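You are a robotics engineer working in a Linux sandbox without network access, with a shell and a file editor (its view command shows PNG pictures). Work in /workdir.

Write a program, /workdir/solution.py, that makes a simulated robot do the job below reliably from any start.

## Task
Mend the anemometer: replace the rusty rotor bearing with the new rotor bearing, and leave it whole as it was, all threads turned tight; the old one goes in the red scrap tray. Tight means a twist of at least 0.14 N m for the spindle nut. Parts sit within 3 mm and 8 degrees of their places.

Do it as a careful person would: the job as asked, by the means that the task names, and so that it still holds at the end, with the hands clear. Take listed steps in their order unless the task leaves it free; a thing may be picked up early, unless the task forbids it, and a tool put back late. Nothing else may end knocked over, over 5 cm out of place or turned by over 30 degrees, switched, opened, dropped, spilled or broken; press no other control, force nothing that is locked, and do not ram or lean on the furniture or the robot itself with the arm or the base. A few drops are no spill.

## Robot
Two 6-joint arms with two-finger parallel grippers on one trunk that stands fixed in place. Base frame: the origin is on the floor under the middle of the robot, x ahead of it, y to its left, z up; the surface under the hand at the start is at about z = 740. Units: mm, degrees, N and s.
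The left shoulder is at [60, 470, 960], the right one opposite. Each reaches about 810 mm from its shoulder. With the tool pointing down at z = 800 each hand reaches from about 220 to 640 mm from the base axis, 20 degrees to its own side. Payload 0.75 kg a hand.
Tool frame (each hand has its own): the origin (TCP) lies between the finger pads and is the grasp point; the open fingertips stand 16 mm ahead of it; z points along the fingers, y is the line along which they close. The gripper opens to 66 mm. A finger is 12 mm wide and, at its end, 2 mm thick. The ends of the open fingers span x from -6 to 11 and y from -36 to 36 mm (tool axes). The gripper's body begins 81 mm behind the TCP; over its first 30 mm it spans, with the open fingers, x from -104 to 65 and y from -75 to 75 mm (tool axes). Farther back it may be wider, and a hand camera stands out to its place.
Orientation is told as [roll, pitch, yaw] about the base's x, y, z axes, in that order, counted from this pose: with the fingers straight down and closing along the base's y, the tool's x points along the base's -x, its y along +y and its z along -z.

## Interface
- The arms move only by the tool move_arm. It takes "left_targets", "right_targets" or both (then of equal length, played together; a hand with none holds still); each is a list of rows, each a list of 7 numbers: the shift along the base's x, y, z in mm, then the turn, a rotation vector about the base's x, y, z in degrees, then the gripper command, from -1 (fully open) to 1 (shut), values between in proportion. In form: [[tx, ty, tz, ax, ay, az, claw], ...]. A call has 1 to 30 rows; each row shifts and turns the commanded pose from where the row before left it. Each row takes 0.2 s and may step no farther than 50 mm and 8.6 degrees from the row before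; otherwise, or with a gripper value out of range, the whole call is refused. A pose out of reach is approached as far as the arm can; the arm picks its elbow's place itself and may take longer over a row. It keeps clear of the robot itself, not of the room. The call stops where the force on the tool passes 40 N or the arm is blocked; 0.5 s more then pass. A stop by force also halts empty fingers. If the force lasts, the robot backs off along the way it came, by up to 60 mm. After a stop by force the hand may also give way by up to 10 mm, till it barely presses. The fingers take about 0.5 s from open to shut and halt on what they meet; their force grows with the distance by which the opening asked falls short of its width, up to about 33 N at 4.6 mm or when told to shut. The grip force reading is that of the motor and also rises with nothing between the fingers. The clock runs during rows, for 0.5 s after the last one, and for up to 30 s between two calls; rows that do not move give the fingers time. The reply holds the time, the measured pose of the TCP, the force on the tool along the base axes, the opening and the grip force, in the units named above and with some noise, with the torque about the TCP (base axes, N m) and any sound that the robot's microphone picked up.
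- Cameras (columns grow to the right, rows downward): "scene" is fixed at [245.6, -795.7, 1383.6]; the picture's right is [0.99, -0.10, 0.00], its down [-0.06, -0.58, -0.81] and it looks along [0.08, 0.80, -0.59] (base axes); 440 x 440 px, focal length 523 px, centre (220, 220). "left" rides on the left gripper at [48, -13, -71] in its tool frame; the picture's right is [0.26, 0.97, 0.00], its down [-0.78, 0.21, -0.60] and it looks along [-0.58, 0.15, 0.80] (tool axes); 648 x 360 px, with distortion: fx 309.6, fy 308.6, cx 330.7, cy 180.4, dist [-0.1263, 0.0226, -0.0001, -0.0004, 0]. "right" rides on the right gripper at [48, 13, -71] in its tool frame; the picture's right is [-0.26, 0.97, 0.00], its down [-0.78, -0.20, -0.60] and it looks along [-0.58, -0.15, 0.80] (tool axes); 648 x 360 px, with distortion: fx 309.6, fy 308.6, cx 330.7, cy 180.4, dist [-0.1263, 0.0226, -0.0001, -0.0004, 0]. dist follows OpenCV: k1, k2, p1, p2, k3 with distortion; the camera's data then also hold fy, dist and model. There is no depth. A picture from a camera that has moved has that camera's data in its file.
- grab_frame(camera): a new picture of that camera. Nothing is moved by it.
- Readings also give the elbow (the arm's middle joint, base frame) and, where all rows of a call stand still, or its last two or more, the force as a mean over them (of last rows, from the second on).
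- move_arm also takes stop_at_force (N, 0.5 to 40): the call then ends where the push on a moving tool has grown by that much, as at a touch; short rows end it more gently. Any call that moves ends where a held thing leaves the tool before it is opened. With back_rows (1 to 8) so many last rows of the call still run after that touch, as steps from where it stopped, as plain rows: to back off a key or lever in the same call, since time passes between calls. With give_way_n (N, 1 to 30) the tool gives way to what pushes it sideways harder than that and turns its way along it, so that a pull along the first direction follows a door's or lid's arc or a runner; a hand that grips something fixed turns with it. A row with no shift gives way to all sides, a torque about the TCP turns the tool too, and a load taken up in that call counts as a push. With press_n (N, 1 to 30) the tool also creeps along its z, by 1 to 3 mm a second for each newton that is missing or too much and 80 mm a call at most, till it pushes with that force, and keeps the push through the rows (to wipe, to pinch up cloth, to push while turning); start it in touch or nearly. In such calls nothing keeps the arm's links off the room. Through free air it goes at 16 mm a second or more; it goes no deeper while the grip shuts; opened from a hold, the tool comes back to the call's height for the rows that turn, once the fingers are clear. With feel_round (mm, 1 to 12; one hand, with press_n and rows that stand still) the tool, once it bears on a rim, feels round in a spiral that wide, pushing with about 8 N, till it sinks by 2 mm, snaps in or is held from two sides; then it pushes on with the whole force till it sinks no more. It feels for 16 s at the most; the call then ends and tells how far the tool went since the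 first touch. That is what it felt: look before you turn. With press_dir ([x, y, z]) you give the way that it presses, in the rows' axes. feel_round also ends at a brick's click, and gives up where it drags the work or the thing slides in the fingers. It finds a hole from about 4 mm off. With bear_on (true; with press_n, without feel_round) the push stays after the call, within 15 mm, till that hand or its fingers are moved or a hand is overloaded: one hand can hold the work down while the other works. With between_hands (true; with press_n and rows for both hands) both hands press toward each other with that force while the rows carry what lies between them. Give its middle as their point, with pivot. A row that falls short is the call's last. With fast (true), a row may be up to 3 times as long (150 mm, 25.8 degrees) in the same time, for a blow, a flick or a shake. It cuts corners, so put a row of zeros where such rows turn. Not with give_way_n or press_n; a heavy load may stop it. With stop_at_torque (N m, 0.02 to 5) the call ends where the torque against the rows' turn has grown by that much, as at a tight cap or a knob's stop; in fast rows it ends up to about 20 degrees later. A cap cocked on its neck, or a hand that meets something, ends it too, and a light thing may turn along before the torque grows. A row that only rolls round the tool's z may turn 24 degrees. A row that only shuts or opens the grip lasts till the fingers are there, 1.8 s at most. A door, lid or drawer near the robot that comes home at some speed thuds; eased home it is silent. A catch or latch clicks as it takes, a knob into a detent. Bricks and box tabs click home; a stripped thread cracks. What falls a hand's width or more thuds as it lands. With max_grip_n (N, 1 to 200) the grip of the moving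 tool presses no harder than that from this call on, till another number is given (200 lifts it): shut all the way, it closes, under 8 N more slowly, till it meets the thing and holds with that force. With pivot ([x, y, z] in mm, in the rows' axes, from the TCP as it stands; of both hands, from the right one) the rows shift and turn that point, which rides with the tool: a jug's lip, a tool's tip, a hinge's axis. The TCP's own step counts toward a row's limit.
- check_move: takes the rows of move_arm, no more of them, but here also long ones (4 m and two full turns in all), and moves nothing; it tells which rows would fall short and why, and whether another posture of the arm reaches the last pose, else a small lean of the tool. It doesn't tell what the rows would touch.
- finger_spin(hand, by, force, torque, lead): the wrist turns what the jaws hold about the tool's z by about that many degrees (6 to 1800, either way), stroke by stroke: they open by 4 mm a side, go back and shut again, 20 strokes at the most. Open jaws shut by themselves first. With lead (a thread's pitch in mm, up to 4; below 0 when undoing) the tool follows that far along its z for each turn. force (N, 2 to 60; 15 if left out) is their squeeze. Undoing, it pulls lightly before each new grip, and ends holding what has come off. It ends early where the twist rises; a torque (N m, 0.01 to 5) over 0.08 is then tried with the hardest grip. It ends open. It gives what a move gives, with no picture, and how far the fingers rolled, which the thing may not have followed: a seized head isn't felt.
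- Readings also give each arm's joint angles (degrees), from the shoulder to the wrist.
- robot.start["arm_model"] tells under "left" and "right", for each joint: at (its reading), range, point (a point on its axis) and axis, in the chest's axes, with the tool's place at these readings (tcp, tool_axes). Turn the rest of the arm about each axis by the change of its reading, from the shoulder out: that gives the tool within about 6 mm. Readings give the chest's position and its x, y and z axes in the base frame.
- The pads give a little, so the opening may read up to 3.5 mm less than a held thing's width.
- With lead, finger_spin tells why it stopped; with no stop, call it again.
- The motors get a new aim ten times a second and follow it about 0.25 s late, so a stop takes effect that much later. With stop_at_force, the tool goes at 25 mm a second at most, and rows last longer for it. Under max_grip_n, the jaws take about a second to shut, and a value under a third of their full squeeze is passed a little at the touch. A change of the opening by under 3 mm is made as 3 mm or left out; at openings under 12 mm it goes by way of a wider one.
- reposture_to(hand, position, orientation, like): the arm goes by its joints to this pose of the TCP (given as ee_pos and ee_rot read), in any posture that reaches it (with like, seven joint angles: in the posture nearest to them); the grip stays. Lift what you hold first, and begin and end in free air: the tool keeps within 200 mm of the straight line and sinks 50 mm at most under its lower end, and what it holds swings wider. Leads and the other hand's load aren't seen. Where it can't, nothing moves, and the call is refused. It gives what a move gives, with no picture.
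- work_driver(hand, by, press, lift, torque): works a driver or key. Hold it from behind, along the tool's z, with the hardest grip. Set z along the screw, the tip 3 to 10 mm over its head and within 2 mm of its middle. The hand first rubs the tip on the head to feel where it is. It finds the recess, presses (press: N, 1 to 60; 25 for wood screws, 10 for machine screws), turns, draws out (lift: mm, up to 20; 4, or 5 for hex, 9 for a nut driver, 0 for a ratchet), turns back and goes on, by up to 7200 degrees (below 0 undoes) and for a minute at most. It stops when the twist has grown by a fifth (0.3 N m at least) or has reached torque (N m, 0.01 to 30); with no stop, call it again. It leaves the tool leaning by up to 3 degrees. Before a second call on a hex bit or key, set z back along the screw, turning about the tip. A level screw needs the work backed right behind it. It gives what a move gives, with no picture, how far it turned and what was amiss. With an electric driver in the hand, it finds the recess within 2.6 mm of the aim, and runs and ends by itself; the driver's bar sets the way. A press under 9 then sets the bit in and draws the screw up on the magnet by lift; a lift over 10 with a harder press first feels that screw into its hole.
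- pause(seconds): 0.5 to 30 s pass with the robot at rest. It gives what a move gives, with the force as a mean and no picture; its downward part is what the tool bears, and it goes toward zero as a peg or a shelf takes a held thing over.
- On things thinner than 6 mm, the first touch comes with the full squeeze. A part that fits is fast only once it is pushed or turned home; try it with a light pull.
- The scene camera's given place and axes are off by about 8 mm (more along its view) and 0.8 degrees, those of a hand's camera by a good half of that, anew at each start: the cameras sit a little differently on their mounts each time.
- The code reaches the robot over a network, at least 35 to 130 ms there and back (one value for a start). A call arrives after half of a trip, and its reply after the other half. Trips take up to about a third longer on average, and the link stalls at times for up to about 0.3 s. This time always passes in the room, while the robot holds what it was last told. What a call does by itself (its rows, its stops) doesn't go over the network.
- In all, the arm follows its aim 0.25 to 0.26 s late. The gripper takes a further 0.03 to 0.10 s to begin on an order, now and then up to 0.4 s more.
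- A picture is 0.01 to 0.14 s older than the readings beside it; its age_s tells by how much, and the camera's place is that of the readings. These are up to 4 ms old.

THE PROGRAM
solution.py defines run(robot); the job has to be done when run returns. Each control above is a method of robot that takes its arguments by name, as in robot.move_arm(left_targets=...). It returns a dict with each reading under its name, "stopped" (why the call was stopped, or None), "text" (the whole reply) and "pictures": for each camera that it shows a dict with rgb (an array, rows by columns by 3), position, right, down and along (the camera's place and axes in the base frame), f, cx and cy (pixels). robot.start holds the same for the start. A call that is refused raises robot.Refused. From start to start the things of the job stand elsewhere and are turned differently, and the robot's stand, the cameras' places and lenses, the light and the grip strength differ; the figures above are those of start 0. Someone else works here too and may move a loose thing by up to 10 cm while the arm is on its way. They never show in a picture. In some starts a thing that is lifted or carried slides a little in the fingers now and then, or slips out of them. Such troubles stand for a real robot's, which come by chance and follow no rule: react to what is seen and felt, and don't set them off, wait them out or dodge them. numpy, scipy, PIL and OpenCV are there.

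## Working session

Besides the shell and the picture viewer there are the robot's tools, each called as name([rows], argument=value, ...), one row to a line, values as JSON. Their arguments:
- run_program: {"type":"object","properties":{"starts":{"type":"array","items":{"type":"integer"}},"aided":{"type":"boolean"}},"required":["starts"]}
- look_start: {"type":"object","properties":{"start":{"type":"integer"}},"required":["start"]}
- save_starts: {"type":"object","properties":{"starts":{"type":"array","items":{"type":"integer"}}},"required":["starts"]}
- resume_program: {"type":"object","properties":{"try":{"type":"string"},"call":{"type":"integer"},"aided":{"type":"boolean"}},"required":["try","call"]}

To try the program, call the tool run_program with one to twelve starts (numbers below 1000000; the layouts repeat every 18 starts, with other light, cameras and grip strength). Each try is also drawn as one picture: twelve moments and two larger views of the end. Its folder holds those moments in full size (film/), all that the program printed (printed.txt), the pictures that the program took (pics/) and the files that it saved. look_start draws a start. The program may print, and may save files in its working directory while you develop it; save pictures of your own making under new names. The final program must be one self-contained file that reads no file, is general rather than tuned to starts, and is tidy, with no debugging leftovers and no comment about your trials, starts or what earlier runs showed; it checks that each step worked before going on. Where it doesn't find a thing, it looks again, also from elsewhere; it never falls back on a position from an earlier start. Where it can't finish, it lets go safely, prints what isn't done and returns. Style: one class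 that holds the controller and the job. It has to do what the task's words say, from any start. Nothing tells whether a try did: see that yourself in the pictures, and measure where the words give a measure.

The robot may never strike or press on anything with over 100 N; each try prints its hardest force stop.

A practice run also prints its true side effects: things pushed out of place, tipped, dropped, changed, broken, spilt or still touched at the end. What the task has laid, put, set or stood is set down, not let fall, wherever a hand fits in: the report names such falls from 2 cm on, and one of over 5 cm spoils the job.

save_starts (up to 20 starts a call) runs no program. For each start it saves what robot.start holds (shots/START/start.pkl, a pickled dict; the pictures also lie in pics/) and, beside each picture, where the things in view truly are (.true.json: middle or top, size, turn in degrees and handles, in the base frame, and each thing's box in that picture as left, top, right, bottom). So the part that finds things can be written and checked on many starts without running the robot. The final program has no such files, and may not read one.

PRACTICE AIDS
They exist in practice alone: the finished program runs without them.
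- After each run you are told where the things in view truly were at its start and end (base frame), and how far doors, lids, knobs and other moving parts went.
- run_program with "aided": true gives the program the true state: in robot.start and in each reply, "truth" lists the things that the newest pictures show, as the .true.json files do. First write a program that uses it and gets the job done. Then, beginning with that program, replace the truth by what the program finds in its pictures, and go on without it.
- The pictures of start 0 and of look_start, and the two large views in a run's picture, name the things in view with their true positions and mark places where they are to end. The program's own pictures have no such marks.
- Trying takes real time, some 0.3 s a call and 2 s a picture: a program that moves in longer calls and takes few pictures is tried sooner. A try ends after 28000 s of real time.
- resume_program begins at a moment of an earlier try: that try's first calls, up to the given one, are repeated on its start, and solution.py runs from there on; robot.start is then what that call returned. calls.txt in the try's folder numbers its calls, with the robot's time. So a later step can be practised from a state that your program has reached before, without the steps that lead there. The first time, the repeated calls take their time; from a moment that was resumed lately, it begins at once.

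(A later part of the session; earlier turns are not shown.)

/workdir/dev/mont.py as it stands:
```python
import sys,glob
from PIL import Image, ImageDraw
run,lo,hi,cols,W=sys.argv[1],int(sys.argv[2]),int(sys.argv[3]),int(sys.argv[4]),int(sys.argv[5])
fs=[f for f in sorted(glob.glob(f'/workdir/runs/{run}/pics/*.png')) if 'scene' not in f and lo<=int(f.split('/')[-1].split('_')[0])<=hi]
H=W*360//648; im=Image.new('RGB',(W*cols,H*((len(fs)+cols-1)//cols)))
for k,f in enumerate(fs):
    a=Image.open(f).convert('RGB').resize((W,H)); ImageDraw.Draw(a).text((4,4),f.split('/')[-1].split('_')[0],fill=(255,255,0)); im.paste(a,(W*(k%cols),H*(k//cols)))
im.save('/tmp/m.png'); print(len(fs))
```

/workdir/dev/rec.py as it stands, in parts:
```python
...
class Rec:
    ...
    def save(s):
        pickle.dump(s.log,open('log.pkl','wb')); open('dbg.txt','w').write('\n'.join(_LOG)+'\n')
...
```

run_program(starts=[167,168,169,170,171,173,174,177,178,179,180,181])

```text
start 167: the program ran to its end; ended at 836 s after 605 calls; force stops 0; side effects: none; picture: runs/060_start167/film.png
truly, at the start (base frame, mm): new rotor bearing middle [465.0, -165.0, 757.0], turned 164.0 degrees; cup rotor middle [397.0, -79.0, 836.0], turned -90.0 degrees; rain cowl middle [400.0, -60.0, 853.0], turned -90.0 degrees; spindle nut middle [400.0, -60.0, 870.0], turned -90.0 degrees; rusty rotor bearing middle [400.0, -60.0, 819.0], turned -90.0 degrees; red scrap tray inside top [440.0, -320.0, 754.0], turned -90.0 degrees; anemometer body middle [400.0, -60.0, 811.0], turned -90.0 degrees; anemometer kit board middle [370.0, -60.0, 749.0], turned -90.0 degrees; anemometer leaflet middle [696.0, -2.0, 873.0], turned -82.0 degrees; scrap tray middle [440.0, -320.0,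 764.0], turned -90.0 degrees
truly, at the end (base frame, mm): new rotor bearing middle [400.0, -60.0, 819.0], turned 175.0 degrees; cup rotor middle [396.0, -79.0, 836.0], turned -91.0 degrees; rain cowl middle [400.0, -60.0, 853.0], turned -94.0 degrees; spindle nut middle [400.0, -60.0, 870.0], turned 130.0 degrees; rusty rotor bearing middle [440.0, -320.0, 761.0], turned -149.0 degrees; red scrap tray inside top [440.0, -320.0, 754.0], turned -90.0 degrees; anemometer body middle [400.0, -60.0, 811.0], turned -91.0 degrees; anemometer kit board middle [370.0, -60.0, 749.0], turned -90.0 degrees; anemometer leaflet middle [696.0, -2.0, 873.0], turned -82.0 degrees; scrap tray middle [440.0, -320.0, 764.0], turned -90.0 degrees; orange t-shirt middle [582.0, 463.0, 784.0], its own corners (two of the hem, then the upper outer ends) [[574.0, 557.0, 744.0], [602.0, 453.0, 742.0], [453.0, 544.0, 752.0], [642.0, 532.0, 741.0]], the middle of its top edge [550.0, 353.0, 744.0], 12% lying open
The anemometer has its new bearing, the nut is tight and the rusty bearing is in the tray.

start 168: the program ran to its end; ended at 920 s after 654 calls; force stops 0; side effects: none; picture: runs/060_start168/film.png
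truly, at the start (base frame, mm): new rotor bearing middle [286.0, -246.0, 757.0], turned -102.0 degrees; cup rotor middle [397.0, -129.0, 836.0], turned -90.0 degrees; rain cowl middle [400.0, -110.0, 853.0], turned -90.0 degrees; spindle nut middle [400.0, -110.0, 870.0], turned -90.0 degrees; rusty rotor bearing middle [400.0, -110.0, 819.0], turned -90.0 degrees; red scrap tray inside top [437.0, -278.0, 754.0], turned -69.0 degrees; anemometer body middle [400.0, -110.0, 811.0], turned -90.0 degrees; anemometer kit board middle [370.0, -110.0, 749.0], turned -90.0 degrees; scrap tray middle [437.0, -278.0, 764.0], turned -69.0 degrees; anemometer leaflet middle [680.0, -215.0, 873.0], turned -96.0 degrees
truly, at the end (base frame, mm): new rotor bearing middle [400.0, -110.0, 819.0], turned -101.0 degrees; cup rotor middle [397.0, -130.0, 836.0], turned -90.0 degrees; rain cowl middle [400.0, -111.0, 853.0], turned -89.0 degrees; spindle nut middle [399.0, -111.0, 870.0], turned 140.0 degrees; rusty rotor bearing middle [438.0, -277.0, 761.0], turned -130.0 degrees; red scrap tray inside top [437.0, -278.0, 754.0], turned -69.0 degrees; anemometer body middle [399.0, -111.0, 811.0], turned -90.0 degrees; anemometer kit board middle [370.0, -110.0, 749.0], turned -90.0 degrees; scrap tray middle [437.0, -278.0, 764.0], turned -69.0 degrees; anemometer leaflet middle [680.0, -215.0, 873.0], turned -96.0 degrees; orange t-shirt middle [583.0, 413.0, 784.0], its own corners (two of the hem, then the upper outer ends) [[574.0, 507.0, 744.0], [602.0, 403.0, 742.0], [454.0, 494.0, 752.0], [642.0, 482.0, 741.0]], the middle of its top edge [550.0, 303.0, 744.0], 12% lying open
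The anemometer has its new bearing, the nut is tight and the rusty bearing is in the tray.

start 169: the program ran to its end; ended at 810 s after 590 calls; force stops 0; side effects: none; picture: runs/060_start169/film.png
truly, at the start (base frame, mm): new rotor bearing middle [323.0, -190.0, 757.0], turned 112.0 degrees; cup rotor middle [447.0, -79.0, 836.0], turned -90.0 degrees; rain cowl middle [450.0, -60.0, 853.0], turned -90.0 degrees; spindle nut middle [450.0, -60.0, 870.0], turned -90.0 degrees; rusty rotor bearing middle [450.0, -60.0, 819.0], turned -90.0 degrees; red scrap tray inside top [417.0, -301.0, 754.0], turned -160.0 degrees; anemometer body middle [450.0, -60.0, 811.0], turned -90.0 degrees; anemometer kit board middle [420.0, -60.0, 749.0], turned -90.0 degrees; scrap tray middle [417.0, -301.0, 764.0], turned -160.0 degrees; anemometer leaflet middle [730.0, -57.0, 873.0], turned -85.0 degrees
truly, at the end (base frame, mm): new rotor bearing middle [449.0, -60.0, 819.0], turned 109.0 degrees; cup rotor middle [446.0, -78.0, 836.0], turned -93.0 degrees; rain cowl middle [450.0, -60.0, 853.0], turned -72.0 degrees; spindle nut middle [450.0, -60.0, 870.0], turned 142.0 degrees; rusty rotor bearing middle [417.0, -300.0, 761.0], turned -37.0 degrees; red scrap tray inside top [417.0, -301.0, 754.0], turned -160.0 degrees; anemometer body middle [450.0, -60.0, 811.0], turned -91.0 degrees; anemometer kit board middle [420.0, -60.0, 749.0], turned -90.0 degrees; anemometer leaflet middle [730.0, -57.0, 873.0], turned -85.0 degrees; scrap tray middle [417.0, -301.0, 764.0], turned -160.0 degrees
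The anemometer has its new bearing, the nut is tight and the rusty bearing is in the tray.

start 170: the program ran to its end; ended at 762 s after 557 calls; force stops 0; side effects: none; picture: runs/060_start170/film.png
truly, at the start (base frame, mm): new rotor bearing middle [306.0, -212.0, 757.0], turned -164.0 degrees; cup rotor middle [447.0, -79.0, 836.0], turned -90.0 degrees; rain cowl middle [450.0, -60.0, 853.0], turned -90.0 degrees; spindle nut middle [450.0, -60.0, 870.0], turned -90.0 degrees; rusty rotor bearing middle [450.0, -60.0, 819.0], turned -90.0 degrees; red scrap tray inside top [459.0, -226.0, 754.0], turned -93.0 degrees; anemometer body middle [450.0, -60.0, 811.0], turned -90.0 degrees; anemometer kit board middle [420.0, -60.0, 749.0], turned -90.0 degrees; scrap tray middle [459.0, -226.0, 764.0], turned -93.0 degrees; anemometer leaflet middle [724.0, -123.0, 873.0], turned -92.0 degrees
truly, at the end (base frame, mm): new rotor bearing middle [450.0, -61.0, 819.0], turned -164.0 degrees; cup rotor middle [446.0, -79.0, 836.0], turned -90.0 degrees; rain cowl middle [450.0, -60.0, 853.0], turned -101.0 degrees; spindle nut middle [449.0, -61.0, 870.0], turned 147.0 degrees; rusty rotor bearing middle [460.0, -224.0, 761.0], turned -149.0 degrees; red scrap tray inside top [459.0, -226.0, 754.0], turned -93.0 degrees; anemometer body middle [449.0, -61.0, 811.0], turned -90.0 degrees; anemometer kit board middle [420.0, -60.0, 749.0], turned -90.0 degrees; scrap tray middle [459.0, -226.0, 764.0], turned -93.0 degrees; anemometer leaflet middle [724.0, -123.0, 873.0], turned -92.0 degrees
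The anemometer has its new bearing, the nut is tight and the rusty bearing is in the tray.

start 171: the program ran to its end; ended at 828 s after 577 calls; force stops 0; side effects: none; picture: runs/060_start171/film.png
truly, at the start (base frame, mm): new rotor bearing middle [363.0, -172.0, 757.0], turned -54.0 degrees; cup rotor middle [447.0, -79.0, 836.0], turned -90.0 degrees; rain cowl middle [450.0, -60.0, 853.0], turned -90.0 degrees; spindle nut middle [450.0, -60.0, 870.0], turned -90.0 degrees; rusty rotor bearing middle [450.0, -60.0, 819.0], turned -90.0 degrees; red scrap tray inside top [463.0, -247.0, 754.0], turned 96.0 degrees; anemometer body middle [450.0, -60.0, 811.0], turned -90.0 degrees; anemometer kit board middle [420.0, -60.0, 749.0], turned -90.0 degrees; scrap tray middle [463.0, -247.0, 764.0], turned 96.0 degrees
truly, at the end (base frame, mm): new rotor bearing middle [450.0, -60.0, 819.0], turned -50.0 degrees; cup rotor middle [447.0, -79.0, 836.0], turned -89.0 degrees; rain cowl middle [450.0, -60.0, 853.0], turned -90.0 degrees; spindle nut middle [450.0, -60.0, 870.0], turned 138.0 degrees; rusty rotor bearing middle [459.0, -247.0, 761.0], turned -130.0 degrees; red scrap tray inside top [463.0, -247.0, 754.0], turned 96.0 degrees; anemometer body middle [450.0, -60.0, 811.0], turned -90.0 degrees; anemometer kit board middle [420.0, -60.0, 749.0], turned -90.0 degrees; scrap tray middle [463.0, -247.0, 764.0], turned 96.0 degrees; anemometer leaflet middle [718.0, -127.0, 873.0], turned -90.0 degrees
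The anemometer has its new bearing, the nut is tight and the rusty bearing is in the tray.

start 173: the program ran to its end; ended at 777 s after 589 calls; force stops 0; side effects: none; picture: runs/060_start173/film.png
truly, at the start (base frame, mm): new rotor bearing middle [310.0, -173.0, 757.0], turned 23.0 degrees; cup rotor middle [447.0, -79.0, 836.0], turned -90.0 degrees; rain cowl middle [450.0, -60.0, 853.0], turned -90.0 degrees; spindle nut middle [450.0, -60.0, 870.0], turned -90.0 degrees; rusty rotor bearing middle [450.0, -60.0, 819.0], turned -90.0 degrees; red scrap tray inside top [490.0, -320.0, 754.0], turned -90.0 degrees; anemometer body middle [450.0, -60.0, 811.0], turned -90.0 degrees; anemometer kit board middle [420.0, -60.0, 749.0], turned -90.0 degrees; scrap tray middle [490.0, -320.0, 764.0], turned -90.0 degrees; anemometer leaflet middle [716.0, 47.0, 873.0], turned -93.0 degrees
truly, at the end (base frame, mm): cup rotor middle [446.0, -79.0, 836.0], turned -89.0 degrees; rain cowl middle [449.0, -61.0, 853.0], turned -89.0 degrees; spindle nut middle [449.0, -61.0, 870.0], turned 111.0 degrees; rusty rotor bearing middle [488.0, -320.0, 761.0], turned -138.0 degrees; red scrap tray inside top [490.0, -320.0, 754.0], turned -90.0 degrees; anemometer body middle [449.0, -61.0, 811.0], turned -90.0 degrees; anemometer kit board middle [420.0, -60.0, 749.0], turned -90.0 degrees; anemometer leaflet middle [716.0, 47.0, 873.0], turned -93.0 degrees; scrap tray middle [490.0, -320.0, 764.0], turned -90.0 degrees
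The anemometer has its new bearing, the nut is tight and the rusty bearing is in the tray.

start 174: the program ran to its end; ended at 789 s after 576 calls; force stops 0; side effects: none; picture: runs/060_start174/film.png
truly, at the start (base frame, mm): new rotor bearing middle [485.0, -184.0, 757.0], turned 56.0 degrees; cup rotor middle [447.0, -79.0, 836.0], turned -90.0 degrees; rain cowl middle [450.0, -60.0, 853.0], turned -90.0 degrees; spindle nut middle [450.0, -60.0, 870.0], turned -90.0 degrees; rusty rotor bearing middle [450.0, -60.0, 819.0], turned -90.0 degrees; red scrap tray inside top [374.0, -251.0, 754.0], turned -169.0 degrees; scrap tray middle [374.0, -251.0, 764.0], turned -169.0 degrees; anemometer body middle [450.0, -60.0, 811.0], turned -90.0 degrees; anemometer kit board middle [420.0, -60.0, 749.0], turned -90.0 degrees
truly, at the end (base frame, mm): new rotor bearing middle [449.0, -61.0, 819.0], turned 71.0 degrees; cup rotor middle [445.0, -78.0, 836.0], turned -93.0 degrees; rain cowl middle [449.0, -60.0, 853.0], turned -93.0 degrees; spindle nut middle [449.0, -60.0, 870.0], turned 144.0 degrees; rusty rotor bearing middle [374.0, -253.0, 761.0], turned -41.0 degrees; red scrap tray inside top [374.0, -251.0, 754.0], turned -169.0 degrees; anemometer body middle [449.0, -60.0, 811.0], turned -91.0 degrees; anemometer kit board middle [420.0, -60.0, 749.0], turned -90.0 degrees; scrap tray middle [374.0, -251.0, 764.0], turned -169.0 degrees; anemometer leaflet middle [734.0, 30.0, 873.0], turned -93.0 degrees
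The anemometer has its new bearing, the nut is tight and the rusty bearing is in the tray.

start 177: the program ran to its end; ended at 808 s after 585 calls; force stops 0; side effects: none; picture: runs/060_start177/film.png
truly, at the start (base frame, mm): new rotor bearing middle [381.0, -194.0, 757.0], turned -52.0 degrees; cup rotor middle [397.0, -79.0, 836.0], turned -90.0 degrees; rain cowl middle [400.0, -60.0, 853.0], turned -90.0 degrees; spindle nut middle [400.0, -60.0, 870.0], turned -90.0 degrees; rusty rotor bearing middle [400.0, -60.0, 819.0], turned -90.0 degrees; red scrap tray inside top [440.0, -320.0, 754.0], turned -90.0 degrees; anemometer body middle [400.0, -60.0, 811.0], turned -90.0 degrees; anemometer kit board middle [370.0, -60.0, 749.0], turned -90.0 degrees; scrap tray middle [440.0, -320.0, 764.0], turned -90.0 degrees; anemometer leaflet middle [677.0, -132.0, 873.0], turned -84.0 degrees
truly, at the end (base frame, mm): new rotor bearing middle [400.0, -60.0, 819.0], turned 6.0 degrees; cup rotor middle [396.0, -79.0, 836.0], turned -90.0 degrees; rain cowl middle [400.0, -60.0, 853.0], turned -4.0 degrees; spindle nut middle [399.0, -61.0, 870.0], turned 147.0 degrees; rusty rotor bearing middle [441.0, -319.0, 761.0], turned -142.0 degrees; red scrap tray inside top [440.0, -320.0, 754.0], turned -90.0 degrees; anemometer body middle [399.0, -61.0, 811.0], turned -90.0 degrees; anemometer kit board middle [370.0, -60.0, 749.0], turned -90.0 degrees; anemometer leaflet middle [677.0, -132.0, 873.0], turned -84.0 degrees; scrap tray middle [440.0, -320.0, 764.0], turned -90.0 degrees; orange t-shirt middle [583.0, 463.0, 784.0], its own corners (two of the hem, then the upper outer ends) [[574.0, 557.0, 744.0], [602.0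, 453.0, 742.0], [454.0, 544.0, 752.0], [642.0, 532.0, 741.0]], the middle of its top edge [550.0, 353.0, 744.0], 12% lying open
The anemometer has its new bearing, the nut is tight and the rusty bearing is in the tray.

start 178: the program ran to its end; ended at 882 s after 610 calls; force stops 0; side effects: none; picture: runs/060_start178/film.png
truly, at the start (base frame, mm): new rotor bearing middle [378.0, -16.0, 757.0], turned -99.0 degrees; cup rotor middle [347.0, -129.0, 836.0], turned -90.0 degrees; rain cowl middle [350.0, -110.0, 853.0], turned -90.0 degrees; spindle nut middle [350.0, -110.0, 870.0], turned -90.0 degrees; rusty rotor bearing middle [350.0, -110.0, 819.0], turned -90.0 degrees; red scrap tray inside top [324.0, -323.0, 754.0], turned -24.0 degrees; scrap tray middle [324.0, -323.0, 764.0], turned -24.0 degrees; anemometer body middle [350.0, -110.0, 811.0], turned -90.0 degrees; anemometer kit board middle [320.0, -110.0, 749.0], turned -90.0 degrees; anemometer leaflet middle [655.0, -93.0, 873.0], turned -78.0 degrees
truly, at the end (base frame, mm): new rotor bearing middle [349.0, -110.0, 819.0], turned 12.0 degrees; cup rotor middle [346.0, -129.0, 836.0], turned -92.0 degrees; rain cowl middle [350.0, -110.0, 853.0], turned -95.0 degrees; spindle nut middle [349.0, -110.0, 870.0], turned 134.0 degrees; rusty rotor bearing middle [317.0, -319.0, 761.0], turned -83.0 degrees; red scrap tray inside top [323.0, -323.0, 754.0], turned -24.0 degrees; anemometer body middle [349.0, -110.0, 811.0], turned -90.0 degrees; anemometer kit board middle [320.0, -110.0, 749.0], turned -90.0 degrees; scrap tray middle [323.0, -323.0, 764.0], turned -24.0 degrees; anemometer leaflet middle [655.0, -93.0, 873.0], turned -78.0 degrees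; orange t-shirt middle [533.0, 413.0, 784.0], its own corners (two of the hem, then the upper outer ends) [[524.0, 507.0, 744.0], [552.0, 403.0, 742.0], [404.0, 494.0, 752.0], [592.0, 482.0, 741.0]], the middle of its top edge [500.0, 303.0, 744.0], 12% lying open
The anemometer has its new bearing, the nut is tight and the rusty bearing is in the tray.

start 179: the program ran to its end; ended at 1001 s after 709 calls; force stops 0; side effects: none; picture: runs/060_start179/film.png
truly, at the start (base frame, mm): new rotor bearing middle [325.0, -165.0, 757.0], turned 168.0 degrees; cup rotor middle [397.0, -79.0, 836.0], turned -90.0 degrees; rain cowl middle [400.0, -60.0, 853.0], turned -90.0 degrees; spindle nut middle [400.0, -60.0, 870.0], turned -90.0 degrees; rusty rotor bearing middle [400.0, -60.0, 819.0], turned -90.0 degrees; red scrap tray inside top [352.0, -260.0, 754.0], turned 4.0 degrees; anemometer body middle [400.0, -60.0, 811.0], turned -90.0 degrees; anemometer kit board middle [370.0, -60.0, 749.0], turned -90.0 degrees; scrap tray middle [352.0, -260.0, 764.0], turned 4.0 degrees; anemometer leaflet middle [681.0, 30.0, 873.0], turned -81.0 degrees
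truly, at the end (base frame, mm): new rotor bearing middle [400.0, -61.0, 819.0], turned 125.0 degrees; cup rotor middle [396.0, -78.0, 836.0], turned -90.0 degrees; rain cowl middle [399.0, -60.0, 853.0], turned -94.0 degrees; spindle nut middle [400.0, -60.0, 870.0], turned 130.0 degrees; rusty rotor bearing middle [362.0, -249.0, 761.0], turned -146.0 degrees; red scrap tray inside top [352.0, -260.0, 754.0], turned 4.0 degrees; anemometer body middle [400.0, -60.0, 811.0], turned -91.0 degrees; anemometer kit board middle [370.0, -60.0, 749.0], turned -90.0 degrees; scrap tray middle [352.0, -260.0, 764.0], turned 4.0 degrees; anemometer leaflet middle [681.0, 30.0, 873.0], turned -81.0 degrees; orange t-shirt middle [583.0, 463.0, 784.0], its own corners (two of the hem, then the upper outer ends) [[574.0, 557.0, 744.0], [602.0, 453.0, 742.0], [454.0, 544.0, 752.0], [642.0, 532.0, 741.0]], the middle of its top edge [550.0, 353.0, 744.0], 12% lying open
The anemometer has its new bearing, the nut is tight and the rusty bearing is in the tray.

start 180: the program ran to its end; ended at 812 s after 597 calls; force stops 0; side effects: none; picture: runs/060_start180/film.png
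truly, at the start (base frame, mm): new rotor bearing middle [327.0, -190.0, 757.0], turned -45.0 degrees; cup rotor middle [347.0, -79.0, 836.0], turned -90.0 degrees; rain cowl middle [350.0, -60.0, 853.0], turned -90.0 degrees; spindle nut middle [350.0, -60.0, 870.0], turned -90.0 degrees; rusty rotor bearing middle [350.0, -60.0, 819.0], turned -90.0 degrees; red scrap tray inside top [390.0, -320.0, 754.0], turned -90.0 degrees; anemometer body middle [350.0, -60.0, 811.0], turned -90.0 degrees; anemometer kit board middle [320.0, -60.0, 749.0], turned -90.0 degrees; scrap tray middle [390.0, -320.0, 764.0], turned -90.0 degrees; anemometer leaflet middle [628.0, -65.0, 873.0], turned -81.0 degrees
truly, at the end (base frame, mm): new rotor bearing middle [350.0, -60.0, 819.0], turned -37.0 degrees; cup rotor middle [347.0, -79.0, 836.0], turned -91.0 degrees; rain cowl middle [351.0, -60.0, 853.0], turned -130.0 degrees; spindle nut middle [350.0, -60.0, 870.0], turned 103.0 degrees; rusty rotor bearing middle [391.0, -319.0, 761.0], turned -149.0 degrees; red scrap tray inside top [390.0, -320.0, 754.0], turned -90.0 degrees; anemometer body middle [350.0, -60.0, 811.0], turned -91.0 degrees; anemometer kit board middle [320.0, -60.0, 749.0], turned -90.0 degrees; anemometer leaflet middle [628.0, -65.0, 873.0], turned -81.0 degrees; scrap tray middle [390.0, -320.0, 764.0], turned -90.0 degrees; orange t-shirt middle [532.0, 463.0, 784.0], its own corners (two of the hem, then the upper outer ends) [[524.0, 557.0, 744.0], [552.0, 453.0, 742.0], [403.0, 544.0, 752.0], [592.0, 532.0, 741.0]], the middle of its top edge [500.0, 353.0, 744.0], 12% lying open
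The anemometer has its new bearing, the nut is tight and the rusty bearing is in the tray.

start 181: the program ran to its end; ended at 888 s after 634 calls; force stops 0; side effects: none; picture: runs/060_start181/film.png
truly, at the start (base frame, mm): new rotor bearing middle [289.0, -200.0, 757.0], turned -101.0 degrees; cup rotor middle [397.0, -79.0, 836.0], turned -90.0 degrees; rain cowl middle [400.0, -60.0, 853.0], turned -90.0 degrees; spindle nut middle [400.0, -60.0, 870.0], turned -90.0 degrees; rusty rotor bearing middle [400.0, -60.0, 819.0], turned -90.0 degrees; red scrap tray inside top [440.0, -320.0, 754.0], turned -90.0 degrees; anemometer body middle [400.0, -60.0, 811.0], turned -90.0 degrees; anemometer kit board middle [370.0, -60.0, 749.0], turned -90.0 degrees; scrap tray middle [440.0, -320.0, 764.0], turned -90.0 degrees
truly, at the end (base frame, mm): new rotor bearing middle [399.0, -59.0, 819.0], turned -99.0 degrees; cup rotor middle [396.0, -78.0, 836.0], turned -90.0 degrees; rain cowl middle [399.0, -59.0, 853.0], turned -3.0 degrees; spindle nut middle [399.0, -60.0, 870.0], turned 86.0 degrees; rusty rotor bearing middle [438.0, -320.0, 761.0], turned -149.0 degrees; red scrap tray inside top [440.0, -320.0, 754.0], turned -90.0 degrees; anemometer body middle [399.0, -60.0, 811.0], turned -90.0 degrees; anemometer kit board middle [370.0, -60.0, 749.0], turned -90.0 degrees; anemometer leaflet middle [666.0, -52.0, 873.0], turned -85.0 degrees; scrap tray middle [440.0, -320.0, 764.0], turned -90.0 degrees; orange t-shirt middle [582.0, 463.0, 784.0], its own corners (two of the hem, then the upper outer ends) [[574.0, 557.0, 744.0], [602.0, 453.0, 742.0], [453.0, 544.0, 752.0], [642.0, 532.0, 741.0]], the middle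 of its top edge [550.0, 353.0, 744.0], 12% lying open
The anemometer has its new bearing, the nut is tight and the rusty bearing is in the tray.
```

```bash
cd /workdir; cmp solution.py dev/clean_058.txt && echo same; python3 dev/mont.py 060_start179 40 800 11 172; cp /tmp/m.png /tmp/a.png; python3 dev/mont.py 060_start168 40 800 11 172; cp /tmp/m.png /tmp/b.png; python3 dev/mont.py 060_start181 40 800 11 172; cp /tmp/m.png /tmp/c.png; python3 dev/mont.py 060_start173 380 480 8 236; python3 -c "
from PIL import Image
a=Image.open('/tmp/c.png');b=Image.open('/tmp/m.png')
m=Image.new('RGB',(max(a.width,b.width),a.height+b.height+20));m.paste(a,(0,0));m.paste(b,(0,a.height+20));m.save('/tmp/c.png')"
```

```text
same
84
85
75
7
```

View /tmp/a.png

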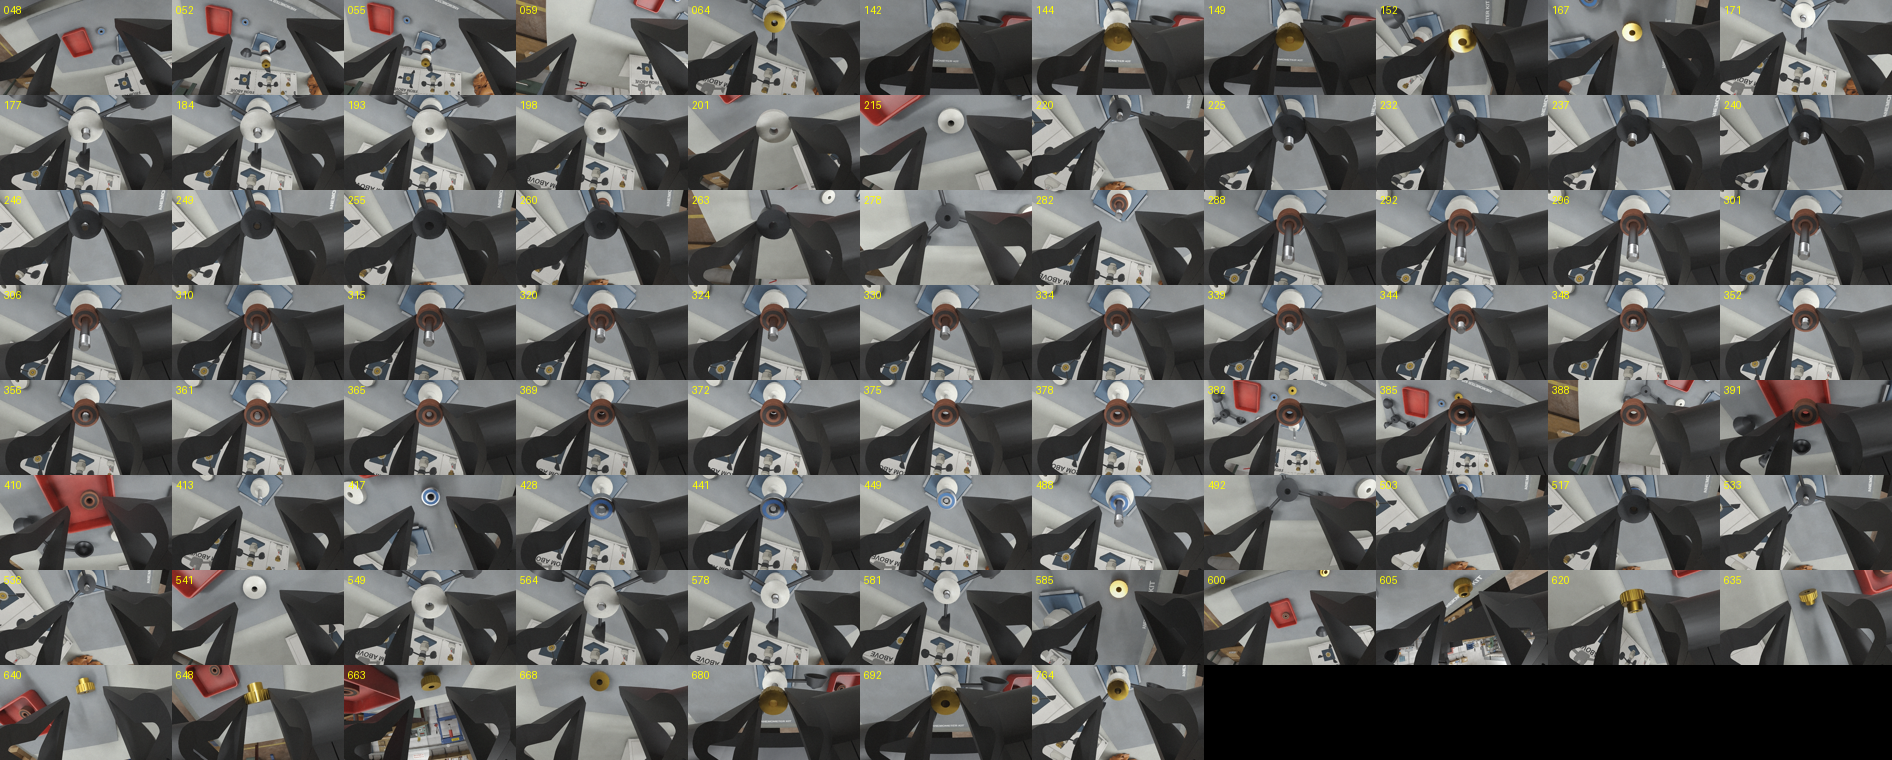

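View /tmp/b.png

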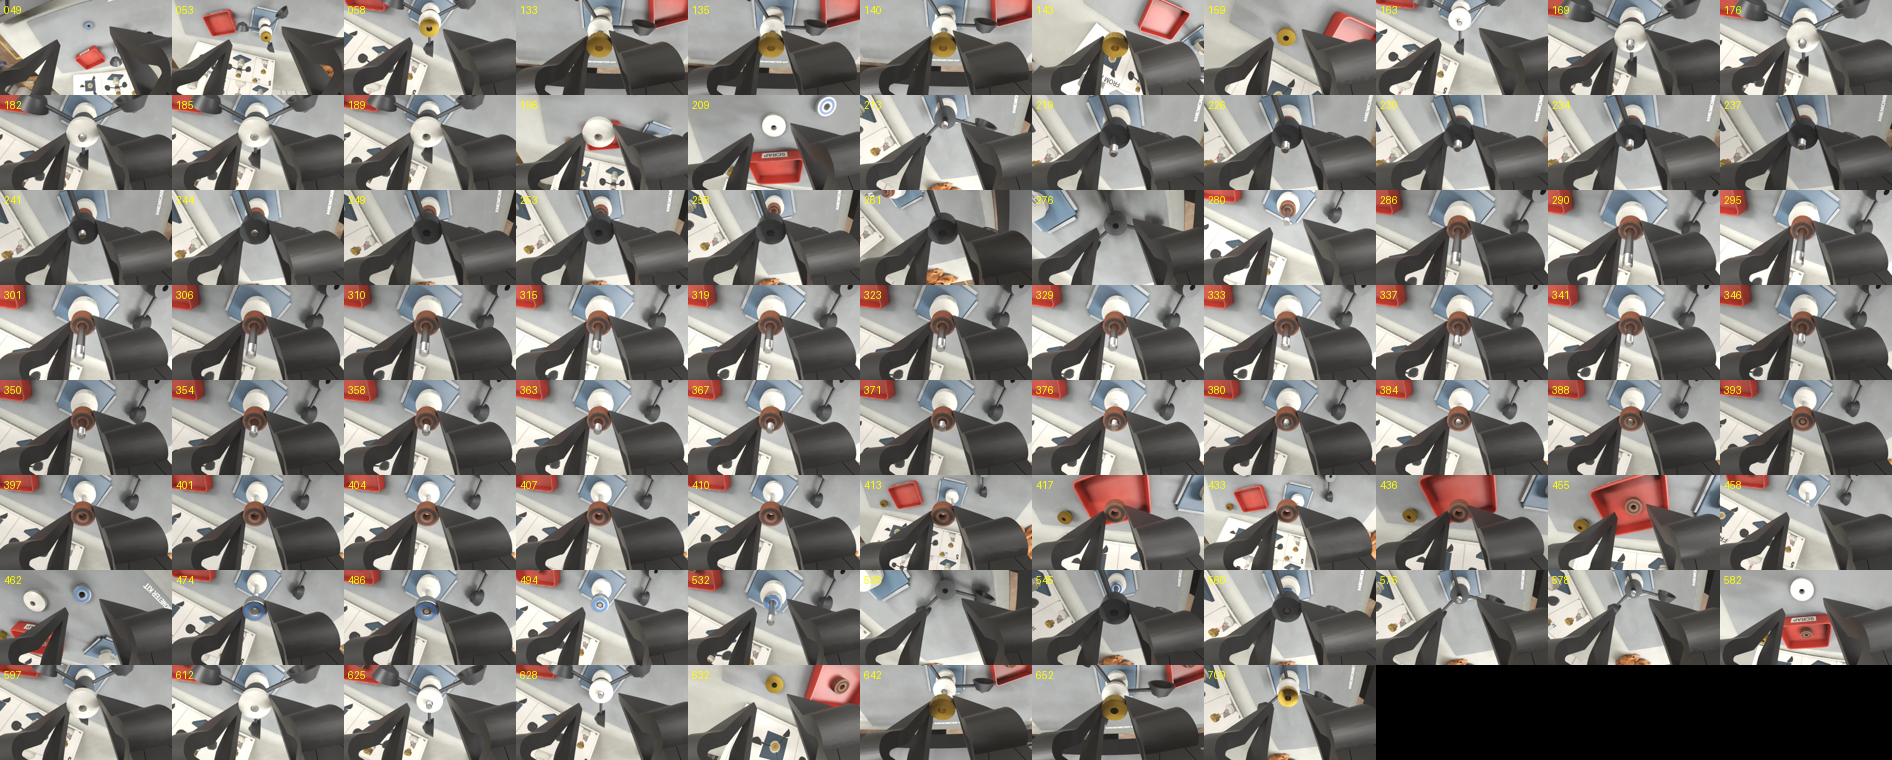

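View /tmp/c.png

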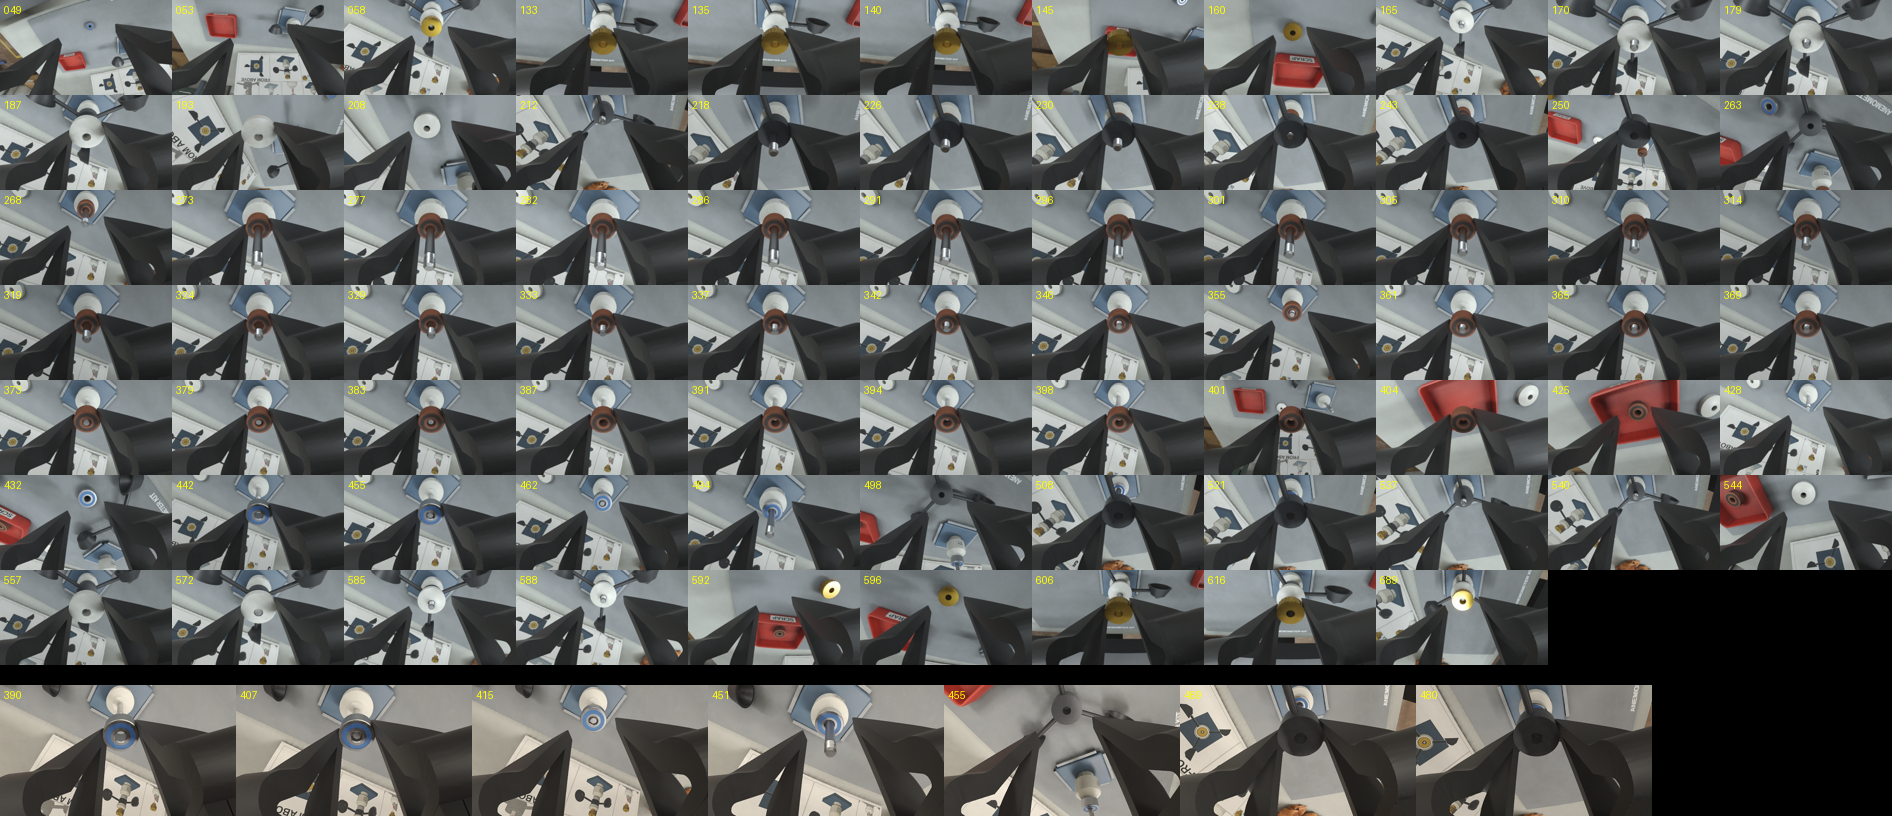

